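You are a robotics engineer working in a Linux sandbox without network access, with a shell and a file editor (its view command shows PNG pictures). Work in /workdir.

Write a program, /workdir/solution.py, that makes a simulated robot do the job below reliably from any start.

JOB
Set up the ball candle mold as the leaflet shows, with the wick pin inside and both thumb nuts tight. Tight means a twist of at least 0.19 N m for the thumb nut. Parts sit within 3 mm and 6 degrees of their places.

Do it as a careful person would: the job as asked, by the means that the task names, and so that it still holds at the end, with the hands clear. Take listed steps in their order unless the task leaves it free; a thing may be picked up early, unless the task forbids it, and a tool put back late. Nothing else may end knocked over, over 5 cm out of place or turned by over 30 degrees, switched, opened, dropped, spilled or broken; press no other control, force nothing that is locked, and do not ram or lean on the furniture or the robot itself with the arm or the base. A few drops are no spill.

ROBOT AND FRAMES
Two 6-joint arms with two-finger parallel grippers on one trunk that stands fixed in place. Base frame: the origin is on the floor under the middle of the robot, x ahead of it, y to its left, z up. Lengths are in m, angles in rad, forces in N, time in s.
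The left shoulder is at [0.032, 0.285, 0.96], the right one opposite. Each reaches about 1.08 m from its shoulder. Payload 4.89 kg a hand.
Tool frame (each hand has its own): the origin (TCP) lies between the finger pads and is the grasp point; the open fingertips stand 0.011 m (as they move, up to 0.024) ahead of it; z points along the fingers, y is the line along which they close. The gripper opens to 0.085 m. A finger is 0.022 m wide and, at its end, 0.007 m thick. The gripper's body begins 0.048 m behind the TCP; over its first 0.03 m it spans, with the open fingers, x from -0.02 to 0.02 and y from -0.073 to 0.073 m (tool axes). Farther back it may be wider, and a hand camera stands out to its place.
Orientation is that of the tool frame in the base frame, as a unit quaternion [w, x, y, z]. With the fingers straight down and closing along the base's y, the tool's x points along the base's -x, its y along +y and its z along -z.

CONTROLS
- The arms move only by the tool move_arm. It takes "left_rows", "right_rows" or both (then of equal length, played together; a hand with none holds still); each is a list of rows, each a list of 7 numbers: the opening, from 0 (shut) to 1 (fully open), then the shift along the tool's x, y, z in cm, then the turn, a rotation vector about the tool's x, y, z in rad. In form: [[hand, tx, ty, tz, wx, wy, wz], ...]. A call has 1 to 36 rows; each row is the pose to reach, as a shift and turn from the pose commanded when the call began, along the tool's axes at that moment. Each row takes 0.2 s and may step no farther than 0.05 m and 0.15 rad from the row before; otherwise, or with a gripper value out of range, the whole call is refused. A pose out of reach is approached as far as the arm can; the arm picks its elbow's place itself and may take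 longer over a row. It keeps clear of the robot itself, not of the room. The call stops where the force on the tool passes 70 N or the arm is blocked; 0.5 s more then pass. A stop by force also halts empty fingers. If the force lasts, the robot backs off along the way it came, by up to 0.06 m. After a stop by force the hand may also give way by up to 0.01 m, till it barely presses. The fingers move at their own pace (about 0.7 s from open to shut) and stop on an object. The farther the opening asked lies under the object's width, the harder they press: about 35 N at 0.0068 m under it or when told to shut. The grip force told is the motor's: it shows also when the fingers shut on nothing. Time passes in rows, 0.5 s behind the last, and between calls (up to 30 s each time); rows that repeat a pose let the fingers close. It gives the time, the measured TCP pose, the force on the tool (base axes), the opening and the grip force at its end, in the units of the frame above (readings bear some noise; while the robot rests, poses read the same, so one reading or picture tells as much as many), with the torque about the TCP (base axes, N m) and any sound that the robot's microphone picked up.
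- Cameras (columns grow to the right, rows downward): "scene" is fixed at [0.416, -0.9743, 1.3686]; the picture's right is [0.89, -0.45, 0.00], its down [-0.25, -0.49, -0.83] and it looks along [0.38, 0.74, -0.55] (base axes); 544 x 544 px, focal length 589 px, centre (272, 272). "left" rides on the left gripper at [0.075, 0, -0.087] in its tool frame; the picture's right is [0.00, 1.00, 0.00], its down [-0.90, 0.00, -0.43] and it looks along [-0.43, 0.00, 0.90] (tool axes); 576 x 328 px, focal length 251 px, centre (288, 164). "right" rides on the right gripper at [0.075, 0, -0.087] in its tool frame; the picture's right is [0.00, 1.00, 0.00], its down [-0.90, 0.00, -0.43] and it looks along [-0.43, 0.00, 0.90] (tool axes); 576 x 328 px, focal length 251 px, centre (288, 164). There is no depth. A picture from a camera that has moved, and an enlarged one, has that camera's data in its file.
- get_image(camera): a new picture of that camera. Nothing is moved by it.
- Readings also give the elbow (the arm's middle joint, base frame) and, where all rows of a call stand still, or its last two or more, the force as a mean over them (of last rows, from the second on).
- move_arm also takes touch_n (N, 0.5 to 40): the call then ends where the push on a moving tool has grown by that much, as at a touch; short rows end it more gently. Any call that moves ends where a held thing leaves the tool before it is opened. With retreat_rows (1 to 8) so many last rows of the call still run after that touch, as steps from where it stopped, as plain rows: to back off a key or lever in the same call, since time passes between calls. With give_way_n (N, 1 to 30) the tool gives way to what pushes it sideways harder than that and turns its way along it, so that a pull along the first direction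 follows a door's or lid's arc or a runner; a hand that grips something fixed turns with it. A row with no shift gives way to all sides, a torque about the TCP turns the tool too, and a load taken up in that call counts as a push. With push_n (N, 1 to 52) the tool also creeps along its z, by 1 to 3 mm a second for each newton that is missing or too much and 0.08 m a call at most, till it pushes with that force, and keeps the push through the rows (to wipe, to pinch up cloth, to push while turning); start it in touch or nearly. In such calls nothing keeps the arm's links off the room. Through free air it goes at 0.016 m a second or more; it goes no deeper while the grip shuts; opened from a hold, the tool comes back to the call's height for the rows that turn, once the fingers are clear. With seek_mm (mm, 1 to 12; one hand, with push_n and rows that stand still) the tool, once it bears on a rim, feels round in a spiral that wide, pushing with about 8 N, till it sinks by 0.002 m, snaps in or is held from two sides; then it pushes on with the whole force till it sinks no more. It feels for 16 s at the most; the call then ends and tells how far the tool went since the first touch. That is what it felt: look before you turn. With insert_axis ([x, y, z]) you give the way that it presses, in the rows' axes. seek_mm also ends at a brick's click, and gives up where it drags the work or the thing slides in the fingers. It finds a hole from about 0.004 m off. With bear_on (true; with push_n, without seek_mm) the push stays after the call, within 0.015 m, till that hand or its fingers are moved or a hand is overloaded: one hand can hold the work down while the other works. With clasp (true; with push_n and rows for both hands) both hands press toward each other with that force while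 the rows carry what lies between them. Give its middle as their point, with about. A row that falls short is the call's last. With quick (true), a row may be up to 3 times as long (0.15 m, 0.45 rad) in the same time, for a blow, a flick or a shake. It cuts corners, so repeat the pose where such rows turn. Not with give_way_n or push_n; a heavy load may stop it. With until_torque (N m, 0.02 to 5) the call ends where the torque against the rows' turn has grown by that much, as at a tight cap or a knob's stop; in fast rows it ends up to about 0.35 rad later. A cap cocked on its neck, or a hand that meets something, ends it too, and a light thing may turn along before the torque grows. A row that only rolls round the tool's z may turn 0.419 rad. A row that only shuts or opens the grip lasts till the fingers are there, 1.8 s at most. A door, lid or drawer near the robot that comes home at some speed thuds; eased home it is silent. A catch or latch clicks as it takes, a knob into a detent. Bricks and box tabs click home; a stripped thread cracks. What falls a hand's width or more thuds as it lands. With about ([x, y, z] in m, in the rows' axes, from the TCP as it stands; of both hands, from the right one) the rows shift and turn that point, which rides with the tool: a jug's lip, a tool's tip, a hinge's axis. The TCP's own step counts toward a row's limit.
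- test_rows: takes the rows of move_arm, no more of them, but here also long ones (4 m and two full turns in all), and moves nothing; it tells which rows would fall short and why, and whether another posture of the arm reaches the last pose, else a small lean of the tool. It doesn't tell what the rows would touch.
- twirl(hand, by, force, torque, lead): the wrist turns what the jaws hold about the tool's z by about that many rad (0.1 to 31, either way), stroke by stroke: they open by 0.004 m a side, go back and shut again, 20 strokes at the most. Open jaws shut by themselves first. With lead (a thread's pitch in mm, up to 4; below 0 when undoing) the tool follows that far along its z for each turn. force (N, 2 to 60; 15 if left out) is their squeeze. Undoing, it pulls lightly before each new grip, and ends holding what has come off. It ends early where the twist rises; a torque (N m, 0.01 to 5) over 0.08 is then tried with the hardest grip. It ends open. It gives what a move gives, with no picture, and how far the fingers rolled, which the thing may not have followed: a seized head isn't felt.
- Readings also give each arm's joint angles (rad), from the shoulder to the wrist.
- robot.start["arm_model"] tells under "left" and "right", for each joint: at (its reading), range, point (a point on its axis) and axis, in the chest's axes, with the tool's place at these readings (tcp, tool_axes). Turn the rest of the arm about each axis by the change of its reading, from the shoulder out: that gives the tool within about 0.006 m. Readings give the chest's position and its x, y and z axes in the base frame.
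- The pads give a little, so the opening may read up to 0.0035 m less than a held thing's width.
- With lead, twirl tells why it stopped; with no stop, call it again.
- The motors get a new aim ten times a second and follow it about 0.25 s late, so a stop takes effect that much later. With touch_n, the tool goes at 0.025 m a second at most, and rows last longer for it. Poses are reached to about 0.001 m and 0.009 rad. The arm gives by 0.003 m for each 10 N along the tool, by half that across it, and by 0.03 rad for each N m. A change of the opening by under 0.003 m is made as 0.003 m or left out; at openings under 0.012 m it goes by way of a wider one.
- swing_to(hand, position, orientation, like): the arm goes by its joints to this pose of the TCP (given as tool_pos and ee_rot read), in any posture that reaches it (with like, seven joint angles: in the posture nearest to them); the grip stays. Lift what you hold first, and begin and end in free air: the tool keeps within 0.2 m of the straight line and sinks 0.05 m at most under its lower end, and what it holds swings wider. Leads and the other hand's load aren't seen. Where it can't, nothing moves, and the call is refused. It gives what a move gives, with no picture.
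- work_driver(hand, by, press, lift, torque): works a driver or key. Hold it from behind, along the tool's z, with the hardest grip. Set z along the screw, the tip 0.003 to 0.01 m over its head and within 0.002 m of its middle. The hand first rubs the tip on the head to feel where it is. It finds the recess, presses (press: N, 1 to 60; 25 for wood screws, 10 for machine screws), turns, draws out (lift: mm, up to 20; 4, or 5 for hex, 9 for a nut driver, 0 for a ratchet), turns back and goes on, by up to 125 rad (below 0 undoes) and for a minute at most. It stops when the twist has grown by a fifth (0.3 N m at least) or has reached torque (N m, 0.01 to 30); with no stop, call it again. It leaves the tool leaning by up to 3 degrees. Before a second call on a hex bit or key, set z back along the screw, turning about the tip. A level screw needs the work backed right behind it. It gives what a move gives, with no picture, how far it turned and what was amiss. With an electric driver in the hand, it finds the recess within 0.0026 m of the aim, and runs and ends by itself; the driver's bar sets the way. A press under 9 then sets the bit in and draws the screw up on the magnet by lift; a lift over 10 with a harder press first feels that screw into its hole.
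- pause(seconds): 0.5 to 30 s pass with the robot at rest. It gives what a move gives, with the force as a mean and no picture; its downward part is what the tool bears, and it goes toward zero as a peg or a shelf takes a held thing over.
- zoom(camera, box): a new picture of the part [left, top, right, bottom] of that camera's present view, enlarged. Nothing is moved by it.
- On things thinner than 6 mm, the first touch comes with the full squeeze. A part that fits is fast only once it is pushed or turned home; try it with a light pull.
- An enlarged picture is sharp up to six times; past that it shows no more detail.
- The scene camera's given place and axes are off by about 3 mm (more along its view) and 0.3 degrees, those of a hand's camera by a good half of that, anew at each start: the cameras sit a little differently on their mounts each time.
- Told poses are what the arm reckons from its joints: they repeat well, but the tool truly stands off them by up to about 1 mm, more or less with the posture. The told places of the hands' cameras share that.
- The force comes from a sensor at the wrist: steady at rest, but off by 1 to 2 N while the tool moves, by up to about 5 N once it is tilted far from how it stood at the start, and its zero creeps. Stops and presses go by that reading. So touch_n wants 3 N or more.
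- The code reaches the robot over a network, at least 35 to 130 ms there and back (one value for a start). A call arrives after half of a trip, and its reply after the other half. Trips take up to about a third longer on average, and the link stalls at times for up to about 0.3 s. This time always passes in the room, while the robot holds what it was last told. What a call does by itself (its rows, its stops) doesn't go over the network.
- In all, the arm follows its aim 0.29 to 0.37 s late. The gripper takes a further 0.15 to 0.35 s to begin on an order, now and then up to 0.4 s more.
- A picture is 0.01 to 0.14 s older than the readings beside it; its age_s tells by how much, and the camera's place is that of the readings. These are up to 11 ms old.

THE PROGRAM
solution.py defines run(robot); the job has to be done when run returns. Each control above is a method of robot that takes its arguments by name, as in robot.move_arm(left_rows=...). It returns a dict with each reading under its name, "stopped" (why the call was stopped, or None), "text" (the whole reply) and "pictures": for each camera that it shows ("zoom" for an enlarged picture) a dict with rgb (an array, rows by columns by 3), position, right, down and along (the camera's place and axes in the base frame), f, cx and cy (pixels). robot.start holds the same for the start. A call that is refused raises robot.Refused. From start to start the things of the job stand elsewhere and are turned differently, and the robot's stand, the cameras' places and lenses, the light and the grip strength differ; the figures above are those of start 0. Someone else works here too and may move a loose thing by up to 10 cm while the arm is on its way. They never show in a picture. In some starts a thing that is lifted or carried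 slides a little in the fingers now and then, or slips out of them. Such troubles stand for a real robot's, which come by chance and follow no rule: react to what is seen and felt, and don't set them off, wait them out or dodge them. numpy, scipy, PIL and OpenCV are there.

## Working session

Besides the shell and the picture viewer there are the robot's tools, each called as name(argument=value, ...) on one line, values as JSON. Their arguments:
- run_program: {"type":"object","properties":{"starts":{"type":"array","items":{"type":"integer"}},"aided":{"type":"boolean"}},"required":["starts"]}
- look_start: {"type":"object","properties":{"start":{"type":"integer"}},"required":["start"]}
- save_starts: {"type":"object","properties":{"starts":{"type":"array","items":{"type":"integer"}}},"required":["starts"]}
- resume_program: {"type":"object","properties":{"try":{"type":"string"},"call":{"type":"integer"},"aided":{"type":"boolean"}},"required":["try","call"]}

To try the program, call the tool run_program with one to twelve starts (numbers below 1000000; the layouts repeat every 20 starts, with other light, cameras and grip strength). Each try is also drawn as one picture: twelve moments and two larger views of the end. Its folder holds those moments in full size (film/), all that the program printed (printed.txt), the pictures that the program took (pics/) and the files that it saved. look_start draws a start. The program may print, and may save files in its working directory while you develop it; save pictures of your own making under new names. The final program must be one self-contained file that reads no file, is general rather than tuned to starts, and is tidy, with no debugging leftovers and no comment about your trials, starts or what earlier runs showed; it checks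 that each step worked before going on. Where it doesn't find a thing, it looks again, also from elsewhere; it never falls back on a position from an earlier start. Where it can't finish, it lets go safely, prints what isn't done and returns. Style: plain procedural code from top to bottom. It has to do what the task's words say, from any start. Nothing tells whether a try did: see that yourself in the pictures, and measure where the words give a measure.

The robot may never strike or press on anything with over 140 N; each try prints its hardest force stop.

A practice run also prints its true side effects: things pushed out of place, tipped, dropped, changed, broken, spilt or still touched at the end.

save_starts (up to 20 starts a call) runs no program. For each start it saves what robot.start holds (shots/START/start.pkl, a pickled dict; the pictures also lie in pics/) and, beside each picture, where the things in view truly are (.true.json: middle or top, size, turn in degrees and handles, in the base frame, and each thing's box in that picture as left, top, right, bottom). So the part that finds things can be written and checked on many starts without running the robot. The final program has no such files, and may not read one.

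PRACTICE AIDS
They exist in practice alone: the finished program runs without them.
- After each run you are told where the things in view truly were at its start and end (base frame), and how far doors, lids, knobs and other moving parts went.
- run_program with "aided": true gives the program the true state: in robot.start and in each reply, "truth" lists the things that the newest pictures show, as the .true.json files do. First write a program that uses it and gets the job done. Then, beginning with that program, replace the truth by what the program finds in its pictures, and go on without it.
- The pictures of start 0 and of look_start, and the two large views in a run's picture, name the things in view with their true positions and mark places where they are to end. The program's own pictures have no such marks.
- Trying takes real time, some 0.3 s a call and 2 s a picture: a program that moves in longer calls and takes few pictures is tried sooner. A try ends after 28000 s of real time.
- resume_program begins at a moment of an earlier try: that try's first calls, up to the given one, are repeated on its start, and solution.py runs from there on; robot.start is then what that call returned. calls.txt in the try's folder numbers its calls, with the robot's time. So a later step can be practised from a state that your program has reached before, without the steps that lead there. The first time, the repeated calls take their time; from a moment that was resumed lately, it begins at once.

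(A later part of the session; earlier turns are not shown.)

run_program(starts=[33,34,35,36,37,38,39,40,41,42,43,44], aided=true)

```text
start 33: the program ran to its end; ended at 611 s after 410 calls; force stops 0; side effects: none; picture: runs/019_start33/film.png
truly, at the start (base frame, m): mold stand middle [0.838, -0.027, 0.771], turned -122.0 degrees; lower mold half middle [0.782, 0.152, 0.757], turned -97.0 degrees; wick pin middle [0.875, -0.157, 0.799], turned -91.0 degrees; red gasket middle [0.866, -0.235, 0.755], turned -1.0 degrees; domed mold half middle [0.905, 0.159, 0.761], turned -91.0 degrees; yellow pouring cup middle [0.927, -0.158, 0.762], turned -91.0 degrees; thumb nut middle [0.834, -0.157, 0.758], turned -91.0 degrees; thumb nut middle [0.792, -0.156, 0.758], turned -91.0 degrees; wick bar middle [0.628, 0.314, 0.746], turned 0.0 degrees; wick bar middle [0.628, 0.361, 0.746], turned 0.0 degrees; wick bar middle [0.628, 0.408, 0.746], turned 0.0 degrees; parts board middle [0.866, -0.206, 0.748], turned -91.0 degrees; wick bar middle [0.628, 0.455, 0.746], turned 0.0 degrees; leaflet middle [0.84, -0.522, 0.873], turned -96.0 degrees; red wick stopper middle [0.683, 0.525, 0.746], turned -90.0 degrees; red wick stopper middle [0.733, 0.525, 0.746], turned -90.0 degrees
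truly, at the end (base frame, m): mold stand middle [0.81, 0.005, 0.771], turned -108.0 degrees; lower mold half middle [0.811, 0.004, 0.771], turned -108.0 degrees; wick pin middle [0.811, 0.003, 0.812], turned -130.0 degrees; red gasket middle [0.811, 0.005, 0.79], turned 72.0 degrees; domed mold half middle [0.81, 0.005, 0.812], turned -108.0 degrees; yellow pouring cup middle [0.927, -0.158, 0.762], turned -91.0 degrees; thumb nut middle [0.834, -0.157, 0.758], turned -91.0 degrees; thumb nut middle [0.922, -0.023, 0.752], turned -151.0 degrees; wick bar middle [0.628, 0.314, 0.746], turned 0.0 degrees; wick bar middle [0.628, 0.361, 0.746], turned 0.0 degrees; parts board middle [0.866, -0.206, 0.748], turned -91.0 degrees; wick bar middle [0.628, 0.408, 0.746], turned 0.0 degrees; wick bar middle [0.628, 0.455, 0.746], turned 0.0 degrees; leaflet middle [0.84, -0.522, 0.873], turned -96.0 degrees; red wick stopper middle [0.683, 0.525, 0.746], turned -90.0 degrees; red wick stopper middle [0.733, 0.525, 0.746], turned -90.0 degrees
410 Not done: placing the first nut, placing
real 993s

start 34: the program ran to its end; ended at 1007 s after 577 calls; force stops 0; side effects: none; picture: runs/019_start34/film.png
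truly, at the start (base frame, m): mold stand middle [0.824, -0.042, 0.771], turned -90.0 degrees; lower mold half middle [0.802, 0.161, 0.757], turned -95.0 degrees; wick pin middle [0.866, -0.169, 0.799], turned -88.0 degrees; red gasket middle [0.861, -0.247, 0.755], turned 2.0 degrees; domed mold half middle [0.922, 0.135, 0.761], turned -105.0 degrees; yellow pouring cup middle [0.918, -0.167, 0.762], turned -88.0 degrees; thumb nut middle [0.825, -0.171, 0.758], turned -88.0 degrees; thumb nut middle [0.783, -0.172, 0.758], turned -88.0 degrees; wick bar middle [0.628, 0.314, 0.746], turned 0.0 degrees; wick bar middle [0.628, 0.361, 0.746], turned 0.0 degrees; wick bar middle [0.628, 0.408, 0.746], turned 0.0 degrees; parts board middle [0.86, -0.218, 0.748], turned -88.0 degrees; wick bar middle [0.628, 0.455, 0.746], turned 0.0 degrees; leaflet middle [0.871, -0.522, 0.873], turned -91.0 degrees; red wick stopper middle [0.683, 0.525, 0.746], turned -90.0 degrees
truly, at the end (base frame, m): mold stand middle [0.824, -0.042, 0.771], turned -90.0 degrees; lower mold half middle [0.824, -0.042, 0.771], turned -91.0 degrees; wick pin middle [0.824, -0.041, 0.811], turned -8.0 degrees; red gasket middle [0.824, -0.042, 0.79], turned 89.0 degrees; domed mold half middle [0.824, -0.042, 0.812], turned -91.0 degrees; yellow pouring cup middle [0.824, -0.041, 0.843], turned 17.0 degrees; thumb nut middle [0.824, -0.097, 0.814], turned -107.0 degrees; thumb nut middle [0.824, 0.013, 0.814], turned -163.0 degrees; wick bar middle [0.628, 0.314, 0.746], turned 0.0 degrees; wick bar middle [0.628, 0.361, 0.746], turned 0.0 degrees; parts board middle [0.858, -0.218, 0.748], turned -88.0 degrees; wick bar middle [0.628, 0.408, 0.746], turned 0.0 degrees; wick bar middle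 [0.628, 0.455, 0.746], turned 0.0 degrees; leaflet middle [0.871, -0.522, 0.873], turned -91.0 degrees; red wick stopper middle [0.683, 0.525, 0.746], turned -90.0 degrees; red wick stopper middle [0.733, 0.525, 0.746], turned -90.0 degrees
577 The mold is set up.
real 1519s

start 35: the program ran to its end; ended at 2692 s after 1329 calls; force stops 0; side effects: none; picture: runs/019_start35/film.png
truly, at the start (base frame, m): mold stand middle [0.812, -0.044, 0.771], turned -99.0 degrees; lower mold half middle [0.791, 0.122, 0.757], turned -84.0 degrees; wick pin middle [0.876, -0.17, 0.799], turned -91.0 degrees; red gasket middle [0.867, -0.248, 0.755], turned -1.0 degrees; domed mold half middle [0.903, 0.134, 0.761], turned -87.0 degrees; yellow pouring cup middle [0.928, -0.171, 0.762], turned -91.0 degrees; thumb nut middle [0.835, -0.17, 0.758], turned -91.0 degrees; thumb nut middle [0.793, -0.17, 0.758], turned -91.0 degrees; wick bar middle [0.628, 0.314, 0.746], turned 0.0 degrees; wick bar middle [0.628, 0.361, 0.746], turned 0.0 degrees; wick bar middle [0.628, 0.408, 0.746], turned 0.0 degrees; leaflet middle [0.837, -0.526, 0.873], turned -87.0 degrees; parts board middle [0.867, -0.219, 0.748], turned -91.0 degrees; wick bar middle [0.628, 0.455, 0.746], turned 0.0 degrees
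truly, at the end (base frame, m): mold stand middle [0.812, -0.044, 0.771], turned -99.0 degrees; lower mold half middle [0.813, -0.044, 0.771], turned -99.0 degrees; wick pin middle [0.813, -0.044, 0.811], turned -98.0 degrees; red gasket middle [0.812, -0.043, 0.79], turned 81.0 degrees; domed mold half middle [0.812, -0.044, 0.812], turned -99.0 degrees; yellow pouring cup middle [0.985, -0.198, 0.755], turned 142.0 degrees; thumb nut middle [0.804, -0.098, 0.814], turned -75.0 degrees; thumb nut middle [0.82, 0.011, 0.814], turned 150.0 degrees; wick bar middle [0.628, 0.314, 0.746], turned 0.0 degrees; wick bar middle [0.628, 0.361, 0.746], turned 0.0 degrees; parts board middle [0.867, -0.22, 0.748], turned -90.0 degrees; wick bar middle [0.628, 0.408, 0.746], turned 0.0 degrees; wick bar middle [0.628, 0.455, 0.746], turned 0.0 degrees; leaflet middle [0.837, -0.526, 0.873], turned -87.0 degrees; red wick stopper middle [0.683, 0.525, 0.746], turned -90.0 degrees; red wick stopper middle [0.733, 0.525, 0.746], turned -90.0 degrees
1329 Not done: placing the cup
real 2872s

start 36: the program ran to its end; ended at 1015 s after 464 calls; force stops 0; side effects: none; picture: runs/019_start36/film.png
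truly, at the start (base frame, m): mold stand middle [0.877, -0.03, 0.771], turned -69.0 degrees; lower mold half middle [0.8, 0.156, 0.757], turned -87.0 degrees; wick pin middle [0.861, -0.163, 0.799], turned -88.0 degrees; red gasket middle [0.855, -0.241, 0.755], turned 2.0 degrees; domed mold half middle [0.919, 0.145, 0.761], turned -96.0 degrees; yellow pouring cup middle [0.913, -0.161, 0.762], turned -88.0 degrees; thumb nut middle [0.82, -0.164, 0.758], turned -88.0 degrees; thumb nut middle [0.778, -0.165, 0.758], turned -88.0 degrees; leaflet middle [0.823, -0.517, 0.873], turned -93.0 degrees; wick bar middle [0.628, 0.314, 0.746], turned 0.0 degrees; wick bar middle [0.628, 0.361, 0.746], turned 0.0 degrees; parts board middle [0.855, -0.211, 0.748], turned -88.0 degrees; wick bar middle [0.628, 0.408, 0.746], turned 0.0 degrees; wick bar middle [0.628, 0.455, 0.746], turned 0.0 degrees; red wick stopper middle [0.683, 0.525, 0.746], turned -90.0 degrees
truly, at the end (base frame, m): mold stand middle [0.861, -0.016, 0.771], turned -64.0 degrees; lower mold half middle [0.861, -0.016, 0.771], turned -64.0 degrees; wick pin middle [0.861, -0.016, 0.812], turned 19.0 degrees; red gasket middle [0.86, -0.016, 0.79], turned -64.0 degrees; domed mold half middle [0.936, 0.008, 0.784], turned -111.0 degrees; yellow pouring cup middle [0.913, -0.161, 0.762], turned -88.0 degrees; thumb nut middle [0.82, -0.164, 0.758], turned -88.0 degrees; thumb nut middle [0.778, -0.165, 0.758], turned -88.0 degrees; wick bar middle [0.628, 0.314, 0.746], turned 0.0 degrees; wick bar middle [0.628, 0.361, 0.746], turned 0.0 degrees; parts board middle [0.855, -0.211, 0.748], turned -88.0 degrees; wick bar middle [0.628, 0.408, 0.746], turned 0.0 degrees; wick bar middle [0.628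, 0.455, 0.746], turned 0.0 degrees; leaflet middle [0.823, -0.517, 0.873], turned -93.0 degrees; red wick stopper middle [0.683, 0.525, 0.746], turned -90.0 degrees; red wick stopper middle [0.733, 0.525, 0.746], turned -90.0 degrees
^^^
  File "solution.py", line 924, in survey
    update_stand(robot, seated)
    ~~~~~~~~~~~~^^^^^^^^^^^^^^^
  File "solution.py", line 918, in update_stand
    move_with_stand(seated)
    ~~~~~~~~~~~~~~~^^^^^^^^
  File "solution.py", line 907, in move_with_stand
    THINGS[name] = moved(seat(name), UP * (THINGS[name] - seat(name))[2, 3])
                         ~~~~^^^^^^
  File "solution.py", line 879, in seat
    return pose(np.append(THINGS[base][:2, 3], BENCH + height)) @ pose(turn=turn_between(np.eye(4), THINGS["stand"])) \
                          ~~~~~~^^^^^^
KeyError: 'lower half'

real 2958s

start 37: the program ran to its end; ended at 1255 s after 704 calls; force stops 0; side effects: none; picture: runs/019_start37/film.png
truly, at the start (base frame, m): mold stand middle [0.858, -0.025, 0.771], turned -119.0 degrees; lower mold half middle [0.798, 0.148, 0.757], turned -92.0 degrees; wick pin middle [0.863, -0.161, 0.799], turned -89.0 degrees; red gasket middle [0.856, -0.239, 0.755], turned 1.0 degrees; domed mold half middle [0.899, 0.162, 0.761], turned -92.0 degrees; yellow pouring cup middle [0.915, -0.16, 0.762], turned -89.0 degrees; thumb nut middle [0.822, -0.161, 0.758], turned -89.0 degrees; thumb nut middle [0.78, -0.162, 0.758], turned -89.0 degrees; leaflet middle [0.836, -0.536, 0.873], turned -91.0 degrees; wick bar middle [0.628, 0.314, 0.746], turned 0.0 degrees; wick bar middle [0.628, 0.361, 0.746], turned 0.0 degrees; wick bar middle [0.628, 0.408, 0.746], turned 0.0 degrees; wick bar middle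 [0.628, 0.455, 0.746], turned 0.0 degrees; parts board middle [0.856, -0.209, 0.748], turned -89.0 degrees; red wick stopper middle [0.683, 0.525, 0.746], turned -90.0 degrees; red wick stopper middle [0.733, 0.525, 0.746], turned -90.0 degrees
truly, at the end (base frame, m): mold stand middle [0.831, -0.026, 0.771], turned -105.0 degrees; lower mold half middle [0.83, -0.026, 0.771], turned -105.0 degrees; wick pin middle [0.83, -0.026, 0.811], turned -55.0 degrees; red gasket middle [0.83, -0.026, 0.79], turned -105.0 degrees; domed mold half middle [0.83, -0.026, 0.812], turned -105.0 degrees; yellow pouring cup middle [0.831, -0.027, 0.843], turned -46.0 degrees; thumb nut middle [0.816, -0.079, 0.814], turned 110.0 degrees; thumb nut middle [0.845, 0.027, 0.814], turned 149.0 degrees; wick bar middle [0.628, 0.314, 0.746], turned 0.0 degrees; wick bar middle [0.628, 0.361, 0.746], turned 0.0 degrees; parts board middle [0.835, -0.236, 0.748], turned -77.0 degrees; wick bar middle [0.628, 0.408, 0.746], turned 0.0 degrees; wick bar middle [0.628, 0.455, 0.746], turned 0.0 degrees; leaflet middle [0.835, -0.539, 0.873], turned -91.0 degrees; red wick stopper middle [0.683, 0.525, 0.746], turned -90.0 degrees; red wick stopper middle [0.733, 0.525, 0.746], turned -90.0 degrees
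704 The mold is set up.
real 1907s

start 38: the program ran to its end; ended at 647 s after 432 calls; force stops 0; side effects: none; picture: runs/019_start38/film.png
truly, at the start (base frame, m): mold stand middle [0.821, -0.036, 0.771], turned -75.0 degrees; lower mold half middle [0.773, 0.165, 0.757], turned -88.0 degrees; wick pin middle [0.869, -0.169, 0.799], turned -91.0 degrees; red gasket middle [0.86, -0.247, 0.755], turned -1.0 degrees; domed mold half middle [0.92, 0.158, 0.761], turned -81.0 degrees; yellow pouring cup middle [0.921, -0.17, 0.762], turned -91.0 degrees; thumb nut middle [0.828, -0.168, 0.758], turned -91.0 degrees; thumb nut middle [0.786, -0.168, 0.758], turned -91.0 degrees; wick bar middle [0.628, 0.314, 0.746], turned 0.0 degrees; wick bar middle [0.628, 0.361, 0.746], turned 0.0 degrees; wick bar middle [0.628, 0.408, 0.746], turned 0.0 degrees; wick bar middle [0.628, 0.455, 0.746], turned 0.0 degrees; parts board middle [0.86, -0.217, 0.748], turned -91.0 degrees; red wick stopper middle [0.683, 0.525, 0.746], turned -90.0 degrees
truly, at the end (base frame, m): mold stand middle [0.821, -0.036, 0.771], turned -76.0 degrees; lower mold half middle [0.821, -0.036, 0.771], turned -76.0 degrees; wick pin middle [0.821, -0.036, 0.811], turned -92.0 degrees; red gasket middle [0.821, -0.036, 0.79], turned 104.0 degrees; domed mold half middle [0.82, -0.036, 0.812], turned -76.0 degrees; yellow pouring cup middle [0.82, -0.036, 0.843], turned 111.0 degrees; thumb nut middle [0.835, -0.089, 0.814], turned 179.0 degrees; thumb nut middle [0.807, 0.018, 0.814], turned 114.0 degrees; wick bar middle [0.628, 0.314, 0.746], turned 0.0 degrees; wick bar middle [0.628, 0.361, 0.746], turned 0.0 degrees; parts board middle [0.86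, -0.217, 0.748], turned -91.0 degrees; wick bar middle [0.628, 0.408, 0.746], turned 0.0 degrees; wick bar middle [0.628, 0.455, 0.746], turned 0.0 degrees; leaflet middle [0.839, -0.522, 0.873], turned -90.0 degrees; red wick stopper middle [0.683, 0.525, 0.746], turned -90.0 degrees; red wick stopper middle [0.733, 0.525, 0.746], turned -90.0 degrees
432 The mold is set up.
real 953s

start 39: the program ran to its end; ended at 443 s after 206 calls; force stops 0; side effects: none; picture: runs/019_start39/film.png
truly, at the start (base frame, m): mold stand middle [0.844, -0.023, 0.771], turned -89.0 degrees; lower mold half middle [0.788, 0.152, 0.757], turned -100.0 degrees; wick pin middle [0.86, -0.165, 0.799], turned -90.0 degrees; red gasket middle [0.852, -0.243, 0.755], turned 0.0 degrees; domed mold half middle [0.935, 0.144, 0.761], turned -92.0 degrees; yellow pouring cup middle [0.912, -0.165, 0.762], turned -90.0 degrees; thumb nut middle [0.819, -0.165, 0.758], turned -90.0 degrees; thumb nut middle [0.777, -0.165, 0.758], turned -90.0 degrees; wick bar middle [0.628, 0.314, 0.746], turned 0.0 degrees; leaflet middle [0.84, -0.523, 0.873], turned -93.0 degrees; wick bar middle [0.628, 0.361, 0.746], turned 0.0 degrees; parts board middle [0.852, -0.213, 0.748], turned -90.0 degrees; wick bar middle [0.628, 0.408, 0.746], turned 0.0 degrees
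truly, at the end (base frame, m): mold stand middle [0.844, -0.023, 0.771], turned -89.0 degrees; lower mold half middle [0.845, -0.022, 0.771], turned -89.0 degrees; wick pin middle [0.927, -0.033, 0.751], turned -54.0 degrees; red gasket middle [0.852, -0.243, 0.755], turned 0.0 degrees; domed mold half middle [0.935, 0.144, 0.761], turned -92.0 degrees; yellow pouring cup middle [0.912, -0.165, 0.762], turned -90.0 degrees; thumb nut middle [0.819, -0.165, 0.758], turned -90.0 degrees; thumb nut middle [0.777, -0.165, 0.758], turned -90.0 degrees; wick bar middle [0.628, 0.314, 0.746], turned 0.0 degrees; wick bar middle [0.628, 0.361, 0.746], turned 0.0 degrees; parts board middle [0.852, -0.213, 0.748], turned -90.0 degrees; wick bar middle [0.628, 0.408, 0.746], turned 0.0 degrees; wick bar middle [0.628, 0.455, 0.746], turned 0.0 degrees; leaflet middle [0.84, -0.523, 0.873], turned -93.0 degrees; red wick stopper middle [0.683, 0.525, 0.746], turned -90.0 degrees; red wick stopper middle [0.733, 0.525, 0.746], turned -90.0 degrees
206 Not done: placing the wick pin, placing 
real 1094s

start 40: the program ran to its end; ended at 975 s after 579 calls; force stops 0; side effects: none; picture: runs/019_start40/film.png
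truly, at the start (base frame, m): mold stand middle [0.839, -0.017, 0.771], turned -83.0 degrees; lower mold half middle [0.77, 0.153, 0.757], turned -82.0 degrees; wick pin middle [0.874, -0.171, 0.799], turned -90.0 degrees; red gasket middle [0.866, -0.249, 0.755], turned 0.0 degrees; domed mold half middle [0.89, 0.156, 0.761], turned -91.0 degrees; yellow pouring cup middle [0.926, -0.172, 0.762], turned -90.0 degrees; thumb nut middle [0.833, -0.171, 0.758], turned -90.0 degrees; thumb nut middle [0.791, -0.171, 0.758], turned -90.0 degrees; wick bar middle [0.628, 0.314, 0.746], turned 0.0 degrees; wick bar middle [0.628, 0.361, 0.746], turned 0.0 degrees; leaflet middle [0.87, -0.526, 0.873], turned -94.0 degrees; wick bar middle [0.628, 0.408, 0.746], turned 0.0 degrees; wick bar middle [0.628, 0.455, 0.746], turned 0.0 degrees; parts board middle [0.866, -0.22, 0.748], turned -90.0 degrees; red wick stopper middle [0.683, 0.525, 0.746], turned -90.0 degrees; red wick stopper middle [0.733, 0.525, 0.746], turned -90.0 degrees
truly, at the end (base frame, m): mold stand middle [0.839, -0.017, 0.771], turned -83.0 degrees; lower mold half middle [0.84, -0.017, 0.771], turned -83.0 degrees; wick pin middle [0.839, -0.017, 0.811], turned 97.0 degrees; red gasket middle [0.84, -0.017, 0.79], turned 97.0 degrees; domed mold half middle [0.84, -0.018, 0.812], turned -83.0 degrees; yellow pouring cup middle [0.839, -0.017, 0.843], turned -160.0 degrees; thumb nut middle [0.846, -0.072, 0.814], turned -62.0 degrees; thumb nut middle [0.833, 0.037, 0.814], turned 115.0 degrees; wick bar middle [0.628, 0.314, 0.746], turned 0.0 degrees; wick bar middle [0.628, 0.361, 0.746], turned 0.0 degrees; parts board middle [0.866, -0.22, 0.748], turned -90.0 degrees; wick bar middle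 [0.628, 0.408, 0.746], turned 0.0 degrees; wick bar middle [0.628, 0.455, 0.746], turned 0.0 degrees; leaflet middle [0.87, -0.526, 0.873], turned -94.0 degrees; red wick stopper middle [0.683, 0.525, 0.746], turned -90.0 degrees; red wick stopper middle [0.733, 0.525, 0.746], turned -90.0 degrees
579 The mold is set up.
real 1366s

start 41: the program ran to its end; ended at 740 s after 414 calls; force stops 0; side effects: mold nut b on the floor; picture: runs/019_start41/film.png
truly, at the start (base frame, m): mold stand middle [0.813, -0.027, 0.771], turned -77.0 degrees; lower mold half middle [0.765, 0.141, 0.757], turned -89.0 degrees; wick pin middle [0.865, -0.154, 0.799], turned -89.0 degrees; red gasket middle [0.858, -0.232, 0.755], turned 1.0 degrees; domed mold half middle [0.919, 0.146, 0.761], turned -75.0 degrees; yellow pouring cup middle [0.917, -0.153, 0.762], turned -89.0 degrees; thumb nut middle [0.824, -0.154, 0.758], turned -89.0 degrees; thumb nut middle [0.782, -0.155, 0.758], turned -89.0 degrees; wick bar middle [0.628, 0.314, 0.746], turned 0.0 degrees; wick bar middle [0.628, 0.361, 0.746], turned 0.0 degrees; wick bar middle [0.628, 0.408, 0.746], turned 0.0 degrees; wick bar middle [0.628, 0.455, 0.746], turned 0.0 degrees; parts board middle [0.857, -0.202, 0.748], turned -89.0 degrees; leaflet middle [0.84, -0.516, 0.873], turned -91.0 degrees; red wick stopper middle [0.683, 0.525, 0.746], turned -90.0 degrees; red wick stopper middle [0.733, 0.525, 0.746], turned -90.0 degrees
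truly, at the end (base frame, m): mold stand middle [0.813, -0.027, 0.771], turned -77.0 degrees; lower mold half middle [0.813, -0.027, 0.771], turned -77.0 degrees; wick pin middle [0.814, -0.027, 0.811], turned -94.0 degrees; red gasket middle [0.814, -0.027, 0.79], turned 103.0 degrees; domed mold half middle [0.813, -0.027, 0.812], turned -77.0 degrees; yellow pouring cup middle [0.917, -0.153, 0.762], turned -89.0 degrees; thumb nut middle [0.824, -0.154, 0.758], turned -89.0 degrees; thumb nut middle [0.428, -0.076, 0.012], turned 173.0 degrees; wick bar middle [0.628, 0.314, 0.746], turned 0.0 degrees; wick bar middle [0.628, 0.361, 0.746], turned 0.0 degrees; parts board middle [0.857, -0.202, 0.748], turned -89.0 degrees; wick bar middle [0.628, 0.408, 0.746], turned 0.0 degrees; wick bar middle [0.628, 0.455, 0.746], turned 0.0 degrees; leaflet middle [0.84, -0.516, 0.873], turned -91.0 degrees; red wick stopper middle [0.683, 0.525, 0.746], turned -90.0 degrees; red wick stopper middle [0.733, 0.525, 0.746], turned -90.0 degrees
414 Not done: placing the first nut, placing
real 1118s

start 42: the program ran to its end; ended at 790 s after 498 calls; force stops 0; side effects: none; picture: runs/019_start42/film.png
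truly, at the start (base frame, m): mold stand middle [0.852, -0.015, 0.771], turned -97.0 degrees; lower mold half middle [0.784, 0.158, 0.757], turned -86.0 degrees; wick pin middle [0.885, -0.157, 0.799], turned -90.0 degrees; red gasket middle [0.877, -0.235, 0.755], turned 0.0 degrees; domed mold half middle [0.911, 0.159, 0.761], turned -99.0 degrees; yellow pouring cup middle [0.937, -0.157, 0.762], turned -90.0 degrees; thumb nut middle [0.844, -0.157, 0.758], turned -90.0 degrees; thumb nut middle [0.802, -0.157, 0.758], turned -90.0 degrees; wick bar middle [0.628, 0.314, 0.746], turned 0.0 degrees; wick bar middle [0.628, 0.361, 0.746], turned 0.0 degrees; leaflet middle [0.845, -0.516, 0.873], turned -89.0 degrees; wick bar middle [0.628, 0.408, 0.746], turned 0.0 degrees; parts board middle [0.877, -0.205, 0.748], turned -90.0 degrees; wick bar middle [0.628, 0.455, 0.746], turned 0.0 degrees
truly, at the end (base frame, m): mold stand middle [0.831, -0.017, 0.771], turned -95.0 degrees; lower mold half middle [0.83, -0.017, 0.771], turned -95.0 degrees; wick pin middle [0.829, -0.017, 0.811], turned -65.0 degrees; red gasket middle [0.831, -0.018, 0.79], turned 85.0 degrees; domed mold half middle [0.831, -0.018, 0.812], turned -95.0 degrees; yellow pouring cup middle [0.937, -0.157, 0.762], turned -90.0 degrees; thumb nut middle [0.764, 0.112, 0.753], turned -67.0 degrees; thumb nut middle [0.836, 0.037, 0.814], turned 155.0 degrees; wick bar middle [0.628, 0.314, 0.746], turned 0.0 degrees; wick bar middle [0.628, 0.361, 0.746], turned 0.0 degrees; wick bar middle [0.628, 0.408, 0.746], turned 0.0 degrees; parts board middle [0.877, -0.205, 0.748], turned -90.0 degrees; wick bar middle [0.628, 0.455, 0.746], turned 0.0 degrees; leaflet middle [0.845, -0.516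, 0.873], turned -89.0 degrees; red wick stopper middle [0.683, 0.525, 0.746], turned -90.0 degrees; red wick stopper middle [0.733, 0.525, 0.746], turned -90.0 degrees
498 Not done: placing the second nut, placin
real 1046s

start 43: the program ran to its end; ended at 5614 s after 2133 calls; force stops 0; side effects: none; picture: runs/019_start43/film.png
truly, at the start (base frame, m): mold stand middle [0.817, -0.045, 0.771], turned -92.0 degrees; lower mold half middle [0.787, 0.133, 0.757], turned -102.0 degrees; wick pin middle [0.821, -0.174, 0.799], turned -89.0 degrees; red gasket middle [0.814, -0.252, 0.755], turned 1.0 degrees; domed mold half middle [0.939, 0.136, 0.761], turned -90.0 degrees; yellow pouring cup middle [0.873, -0.173, 0.762], turned -89.0 degrees; thumb nut middle [0.78, -0.174, 0.758], turned -89.0 degrees; thumb nut middle [0.738, -0.175, 0.758], turned -89.0 degrees; wick bar middle [0.628, 0.314, 0.746], turned 0.0 degrees; wick bar middle [0.628, 0.361, 0.746], turned 0.0 degrees; wick bar middle [0.628, 0.408, 0.746], turned 0.0 degrees; wick bar middle [0.628, 0.455, 0.746], turned 0.0 degrees; parts board middle [0.814, -0.222, 0.748], turned -89.0 degrees; red wick stopper middle [0.683, 0.525, 0.746], turned -90.0 degrees; red wick stopper middle [0.733, 0.525, 0.746], turned -90.0 degrees
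truly, at the end (base frame, m): mold stand middle [0.817, -0.045, 0.771], turned -92.0 degrees; lower mold half middle [0.818, -0.046, 0.771], turned 88.0 degrees; wick pin middle [0.817, -0.046, 0.812], turned -37.0 degrees; red gasket middle [0.817, -0.045, 0.79], turned 88.0 degrees; domed mold half middle [0.899, -0.014, 0.761], turned -51.0 degrees; yellow pouring cup middle [0.873, -0.173, 0.762], turned -89.0 degrees; thumb nut middle [0.78, -0.174, 0.758], turned -89.0 degrees; thumb nut middle [0.738, -0.175, 0.758], turned -89.0 degrees; wick bar middle [0.628, 0.314, 0.746], turned 0.0 degrees; parts board middle [0.814, -0.222, 0.748], turned -89.0 degrees; wick bar middle [0.628, 0.361, 0.746], turned 0.0 degrees; wick bar middle [0.628, 0.408, 0.746], turned 0.0 degrees; wick bar middle [0.628, 0.455, 0.746], turned 0.0 degrees; leaflet middle [0.876, -0.529, 0.873], turned -90.0 degrees; red wick stopper middle [0.683, 0.525, 0.746], turned -90.0 degrees; red wick stopper middle [0.733, 0.525, 0.746], turned -90.0 degrees
2133 Not done: placing the dome, placing the 
real 11076s

start 44: the program ran to its end; ended at 597 s after 315 calls; force stops 0; side effects: none; picture: runs/019_start44/film.png
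truly, at the start (base frame, m): mold stand middle [0.874, -0.037, 0.771], turned -74.0 degrees; lower mold half middle [0.784, 0.16, 0.757], turned -84.0 degrees; wick pin middle [0.86, -0.165, 0.799], turned -90.0 degrees; red gasket middle [0.852, -0.243, 0.755], turned 0.0 degrees; domed mold half middle [0.889, 0.15, 0.761], turned -89.0 degrees; yellow pouring cup middle [0.912, -0.165, 0.762], turned -90.0 degrees; thumb nut middle [0.819, -0.165, 0.758], turned -90.0 degrees; thumb nut middle [0.777, -0.165, 0.758], turned -90.0 degrees; wick bar middle [0.628, 0.314, 0.746], turned 0.0 degrees; parts board middle [0.852, -0.213, 0.748], turned -90.0 degrees; wick bar middle [0.628, 0.361, 0.746], turned 0.0 degrees; wick bar middle [0.628, 0.408, 0.746], turned 0.0 degrees; wick bar middle [0.628, 0.455, 0.746], turned 0.0 degrees; leaflet middle [0.852, -0.526, 0.873], turned -85.0 degrees; red wick stopper middle [0.683, 0.525, 0.746], turned -90.0 degrees; red wick stopper middle [0.733, 0.525, 0.746], turned -90.0 degrees
truly, at the end (base frame, m): mold stand middle [0.865, -0.031, 0.771], turned -72.0 degrees; lower mold half middle [0.866, -0.03, 0.771], turned -72.0 degrees; wick pin middle [0.824, -0.097, 0.744], turned -138.0 degrees; red gasket middle [0.852, -0.243, 0.755], turned 0.0 degrees; domed mold half middle [0.889, 0.15, 0.761], turned -89.0 degrees; yellow pouring cup middle [0.912, -0.165, 0.762], turned -90.0 degrees; thumb nut middle [0.819, -0.165, 0.758], turned -90.0 degrees; thumb nut middle [0.777, -0.165, 0.758], turned -90.0 degrees; wick bar middle [0.628, 0.314, 0.746], turned 0.0 degrees; wick bar middle [0.628, 0.361, 0.746], turned 0.0 degrees; parts board middle [0.852, -0.214, 0.748], turned -90.0 degrees; wick bar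 middle [0.628, 0.408, 0.746], turned 0.0 degrees; wick bar middle [0.628, 0.455, 0.746], turned 0.0 degrees; leaflet middle [0.852, -0.526, 0.873], turned -85.0 degrees; red wick stopper middle [0.683, 0.525, 0.746], turned -90.0 degrees; red wick stopper middle [0.733, 0.525, 0.746], turned -90.0 degrees
315 Not done: placing the wick pin, placing 
real 861s
```

```bash
cd /workdir; ls; wc -l src/*; ls runs | tail -30
```

```text
D.pkl
base.py
build.py
cl.py
dev.py
devtail.py
drops.py
dv.py
ed.py
endv.py
exp1.py
exp2.py
exp3.py
fails_first_nut.pkl
fails_wick_pin.pkl
inject.py
lg.py
mont.py
o1.txt
o2.txt
off.pkl
old
pics
reach.py
rp.py
runs
s.sh
shots
show.py
solution.py
src
start0
t1.py
t10.py
t11.py
t12.py
t2.py
t3.py
t4.py
t5.py
t6.py
t7.py
t8.py
t9.py
v.sh
   97 src/a_head.py
  129 src/b_shapes.py
  324 src/c_vision.py
  177 src/d_arms.py
  225 src/e_sight.py
  234 src/f_plan.py
  330 src/g_job.py
 1516 total
017_start1
017_start11
017_start3
017_start4
017_start5
017_start7
018_start21
018_start22
018_start23
018_start24
018_start25
018_start26
018_start27
018_start28
018_start29
018_start30
018_start31
018_start32
019_start33
019_start34
019_start35
019_start36
019_start37
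019_start38
019_start39
019_start40
019_start41
019_start42
019_start43
019_start44
```

```bash
cd /workdir; cat src/a_head.py src/b_shapes.py
```

```text
"""Sets up the ball candle mold: lower half, wick pin, gasket, dome, two thumb nuts, pouring cup.

Parts are found by fitting their outlines to the hand cameras' pictures. Each is measured again in
the hand, lowered by touch and checked in its place; one that has moved or fallen is sought anew.
Poses are 4 x 4 matrices in the base frame. A part's own z axis points up as it sits in the mold.
"""
import itertools
from types import SimpleNamespace

import cv2
import numpy as np
from scipy import ndimage
from scipy.spatial import cKDTree
from scipy.spatial.transform import Rotation

MM = 0.001
UP = np.array([0.0, 0.0, 1.0])
BENCH, BENCH_FRONT, BENCH_END, WALL = 0.74, 0.70, 0.244, 0.996
REGIONS = [((BENCH_FRONT, -0.05), (WALL, 0.25)), ((BENCH_FRONT, -0.295), (WALL, -0.03))]  # the bench's halves
SIDES = {"left": 1, "right": -1}
OPEN = 0.085
STUD, PIN_TIP = 0.055, 0.125  # from the middle of the stand's foot
TWIST = 0.27  # N m
AIM_ERROR = 0.0007  # rad, of a hand's camera
SURE, FAIR = 0.5, 0.33  # shares of a thing's edges that a picture has to show

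# The leaflet's order. For each part: its seat along and above the stand, the height over the seat at
# which it first meets something, and the thing that centres it.
SEATS = {"lower half": (0, 0.014, 0.018, "stand"), "wick pin": (0, 0.0175, 0.004, "lower half"),
         "gasket": (0, 0.048, 0.014, "stand"), "dome": (0, 0.051, 0.011, "stand"),
         "first nut": (STUD, 0.061, 0.001, "stand"), "second nut": (-STUD, 0.061, 0.001, "stand"),
         "cup": (0, 0.085, 0.008, "dome")}
PARTS, NUTS = list(SEATS), ["first nut", "second nut"]
EASIEST_FIRST = ["board", "gasket", "cup", *NUTS, "dome", "lower half", "wick pin"]

RNG = np.random.default_rng(0)
ARMS, SHAPES, THINGS = {}, {}, {}  # each arm's state, each thing's model and its pose as last seen
HOME_VIEWS = {}  # the newest views of each half of the bench
SIGHTINGS = {}  # for each thing, the views in which it was last surely seen and its pose there
MISSES = []  # tool poses at which a grip has failed


class Setback(Exception):
    """A step has gone wrong: time to look again and go on from what is there."""


# ---------------------------------------------------------------- poses

def pose(position=(0, 0, 0), turn=(0, 0, 0)):
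    """The pose with that position and that rotation vector; many of either give many poses."""
    position, turn = np.broadcast_arrays(np.array(position, float), np.array(turn, float))
    result = np.zeros(turn.shape[:-1] + (4, 4)) + np.eye(4)
    result[..., :3, :3] = Rotation.from_rotvec(turn.reshape(-1, 3).copy()).as_matrix().reshape(turn.shape + (3,))
    result[..., :3, 3] = position
    return result


def spin(angle):
    return pose(turn=np.multiply.outer(angle, UP))


def pointing(position, heading, lean):
    """The tool's pose with its fingers down, leaning by that angle toward that heading."""
    return pose(position) @ spin(heading) @ pose(turn=np.multiply.outer(np.pi - lean, [0, 1, 0]))


def moved(old, shift=(0, 0, 0), turn=(0, 0, 0)):
    """A pose shifted, and turned about its own origin, along the base axes."""
    result = pose(shift, turn) @ old
    result[..., :3, 3] = old[..., :3, 3] + shift
    return result


def to_base(frame, points):
    return points @ frame[:3, :3].T + frame[:3, 3]


def to_frame(frame, points):
    return (points - frame[:3, 3]) @ frame[:3, :3]


def unit(vectors):
    return vectors / (np.linalg.norm(vectors, axis=-1, keepdims=True) + 1e-12)


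def turn_between(a, b):
    """The rotation vector, in base axes, that takes pose a to pose b."""
    return Rotation.from_matrix(b[:3, :3] @ a[:3, :3].T).as_rotvec()


def apart(a, b):
    """The distance and the angle between two poses."""
    return np.linalg.norm(b[:3, 3] - a[:3, 3]), np.linalg.norm(turn_between(a, b))


def tilt_of(frame):
    return float(np.arccos(np.clip(frame[2, 2], -1, 1)))

# ---------------------------------------------------------------- shapes of the things (mm)

def along(line, step):
    """Evenly spaced points on a polyline, and its direction at each."""
    line = np.array(line, float)
    run = np.append(0, np.cumsum(np.linalg.norm(np.diff(line, axis=0), axis=1)))
    count = max(1, round(run[-1] / step))
    at = (np.arange(count) + 0.5) * run[-1] / count
    points = np.stack([np.interp(at, run, column) for column in line.T], 1)
    return points, unit(np.diff(line, axis=0))[np.searchsorted(run, at) - 1]


def arc(radius, start=0, end=360, centre=(0, 0)):
    angles = np.radians(np.linspace(start, end, 73))
    return [(centre[0] + radius * np.cos(a), centre[1] + radius * np.sin(a)) for a in angles]


def oblong(x0, x1, y0, y1):
    return [(x0, y0), (x1, y0), (x1, y1), (x0, y1), (x0, y0)]


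def level(line, z):
    return [(x, y, z) for x, y in line]


def ring(radius, z, x=0, y=0):
    return level(arc(radius, centre=(x, y)), z)


def within(polygon, u, v):
    """Which of the points (u, v) lie inside the polygon."""
    raster = np.zeros((1200, 1200), np.uint8)
    cv2.fillPoly(raster, [np.int32(np.round(np.array(polygon) * 5) + 600)], 1)
    return raster[np.int32(np.round(v * 5)) + 600, np.int32(np.round(u * 5)) + 600] > 0


def shape(edges, lathes, slabs, step, colour=None, is_round=False, topples=0, rests=()):
    """A thing's model, in m. It is made of sharp edges, turned bodies (x, profile, the stretches of the
    profile that show as outlines) and flat bodies (outline, holes, bottom, top). It topples beyond a
    certain tilt, and then comes to rest at one of certain others."""
    points, tangents = map(np.vstack, zip(*[along(edge, step) for edge in edges]))
    walls = np.zeros((0, 5))
    for x, _, stretches in lathes:
        for stretch in stretches:
            spots, ways = along(stretch, step)
            walls = np.vstack([walls, np.column_stack([np.full(len(spots), x), spots, ways])])
    low = np.minimum(points.min(0), 0) - 3
    high = np.maximum(points.max(0), walls[:, 2].max(initial=0) * UP) + 3
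    gx, gy, gz = np.meshgrid(*[np.arange(a, b, 0.5) for a, b in zip(low, high)], indexing="ij", sparse=True)
    solid = np.zeros((gx.size, gy.size, gz.size), bool)
    for x, profile, _ in lathes:
        solid |= within(profile, np.minimum(np.hypot(gx - x, gy), 100), gz)
    for border, holes, bottom, top in slabs:
        face = within(border, gx, gy)
        for hole in holes:
            face &= ~within(hole, gx, gy)
        solid |= face & (gz >= bottom) & (gz <= top)
    core = ndimage.binary_erosion(solid)
    skin = RNG.permutation(np.argwhere(solid & ~core)) * 0.5 + low
    skin = skin[np.sort(np.unique(np.floor(skin / (1.6 * step)), axis=0, return_index=True)[1])]
    return SimpleNamespace(points=points * MM, tangents=tangents, walls=walls * [MM, MM, MM, 1, 1], rounding=0.0,
                           core=core, skin=skin * MM, low=low * MM, middle=(low + high) / 2 * MM,
                           size=np.linalg.norm(points - (low + high) / 2, axis=1).max() * MM,
                           colour=colour, is_round=is_round, topples=topples, rests=rests)


def make_shapes():
    studs = (-STUD / MM, STUD / MM)
    plate, board = oblong(-75, 75, -45, 45), oblong(-95, 95, -73.5, 73.5)
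    rails = [oblong(x - 4, x + 4, -64.5, 6.5) for x in (-26, 26)]
    sockets = [(arc(13, centre=(60, 48.5)), [arc(9, centre=(60, 48.5))], 5, 13),
               (arc(11, centre=(8, 48.5)), [arc(8, centre=(8, 48.5))], 5, 8)]
    pegs = [(arc(2.5, centre=(x, 48.5)), [], 5, 15) for x in (-75, -33)]
    flange = arc(39, 15, 165) + [(-65, 10), (-65, -10)] + arc(39, 195, 345) + [(65, -10), (65, 10), (37.7, 10.1)]
    holes = [arc(3.8, centre=(x, 0)) for x in studs]
    post = [(0, 13), (8, 13), (8, 44), (2.7, 44), (2.7, 61), (2.1, 62), (0, 62)]
    bowl = [(0, 0), (17, 0), *arc(31, -57, -7, (0, 34)), (31, 34), *arc(28, 0, -74, (0, 34)), (7.8, 3.5), (0, 3.5)]
    dome = [(31, 0), *arc(31, 7, 67), (12, 42), (9, 42), *arc(28, 71, 0)]
    pin = [(0, 0), (7, 0), (7, 3), (1.5, 3), (1.5, 104.5), (0.7, 108), (0, 108)]
    nut = [(3.2, 0), (7, 0), (7, 14), (12.4, 14), (12.4, 25), (11.5, 26), (3.2, 26)]
    cup = [(6, 0), (8.3, 0), (8.3, 8), (12.2, 8), (24, 26), (24, 35), (21.8, 35), (21.8, 26), (6, 8)]
    shapes = {
        "stand": shape([level(plate, 12.6), level(plate[1:3], 3.2), level(plate[3:], 3.2)]
                       + [ring(7.9, 43.8, x) for x in studs],
                       [(x, post, [post[1:3], post[3:5]]) for x in studs], [(plate, [], 2, 12.5)], 2.5, "teal"),
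        "board": shape([level(board, 4.6)] + [level(rail, 14) for rail in rails] + [ring(11, 8, 8, 48.5)],
                       [], [(board, [], 0, 5)] + [(rail, [], 5, 14) for rail in rails] + sockets + pegs, 3.0),
        "lower half": shape([level(line, z) for line in [flange] + holes for z in (30.5, 33.7)]
                            + [ring(28.2, 33.8), ring(7.8, 6.6), ring(17, 0)], [(0, bowl, [bowl[1:75]])],
                            [(flange, holes + [arc(28)], 30, 34)], 2.5, "steel", False, 0.65, (0.95, np.pi)),
        "wick pin": shape([ring(7, 0.3), ring(7, 3), ring(1.5, 3.2), ring(0.7, 108) * 3],
                          [(0, pin, [pin[3:6], pin[4:6]])], [], 1.5, None, True, 0.15, (1.52,)),
        "gasket": shape([level(line, z) for line in [flange, arc(28.1)] + holes for z in (0.5, 2.7)],
                        [], [(flange, holes + [arc(28)], 0, 3)], 2.5, "red", False, 1.4),
        "dome": shape([level(line, z) for line in [flange] + holes for z in (0.6, 3.7)]
                      + [ring(30.7, 4), ring(12, 28.5), ring(12, 41.9), ring(8.8, 41.6), ring(28, 0)],
                      [(0, dome, [dome[1:75]])], [(flange, holes + [arc(28)], 0, 4)], 2.5, "steel", False,
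                      1.1, (2.28, np.pi)),
        "first nut": shape([ring(11.6, 26), ring(12.4, 14.5), ring(3.2, 26), ring(7, 0), ring(3.2, 0)],
                           [(0, nut, [nut[1:3], nut[3:5]])], [], 1.0, "gold", True, 0.35, (1.57, 1.2, np.pi)),
        "cup": shape([ring(24, 35), ring(21.8, 35), ring(24, 26), ring(21.8, 26.5), ring(6, 8.7), ring(8.3, 0),
                      ring(6, 0)], [(0, cup, [cup[1:3], cup[3:6]])], [], 1.5, "gold", True, 0.33, (1.03, np.pi)),
    }
    shapes["second nut"] = shapes["first nut"]
    shapes["stand"].rounding = 1.1 * MM * np.isclose(shapes["stand"].points[:, 2], 12.6 * MM)
    shapes["wick pin"].size = 0.055
    return shapes


def fingertip(width):
    """How far the fingertips stand ahead of the TCP at that opening."""
    return 0.024 - 0.05685 + np.sqrt(0.05715 ** 2 - (width / 2 - 0.0058) ** 2)


def in_hand(points, width, margin):
    """Which points (tool frame) lie within the margin of the fingers, their links, the body or the camera."""
    x, y, z = points[..., 0], np.abs(points[..., 1]), points[..., 2]
    out, back, inner = y - width / 2, fingertip(width) - z, min(margin, 0.002)
    finger = (np.abs(x) < 0.011 + margin) & (back > -margin) & (back < 0.05) & (out > -inner) \
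        & (out < 0.007 + 0.4 * back + margin)
    margin *= 2
    links = (np.abs(x) < 0.02 + margin) & (back > 0.037 - margin) & (z > -0.1) & (y < 0.073 + margin) \
        & (out < 0.02 + 1.2 * (back - 0.037) + margin) \
        & ((out > -inner - (back - 0.037) * width / 0.085) | (z < margin - 0.048))
    body = (np.hypot(x, y) < 0.04 + margin) & (z < margin - 0.098) & (z > -0.3)
    boxes = (np.abs(x - 0.019) < 0.078 + margin) & (y < 0.018 + margin) & (np.abs(z + 0.105) < 0.021 + margin)
    return finger | links | body | boxes
```

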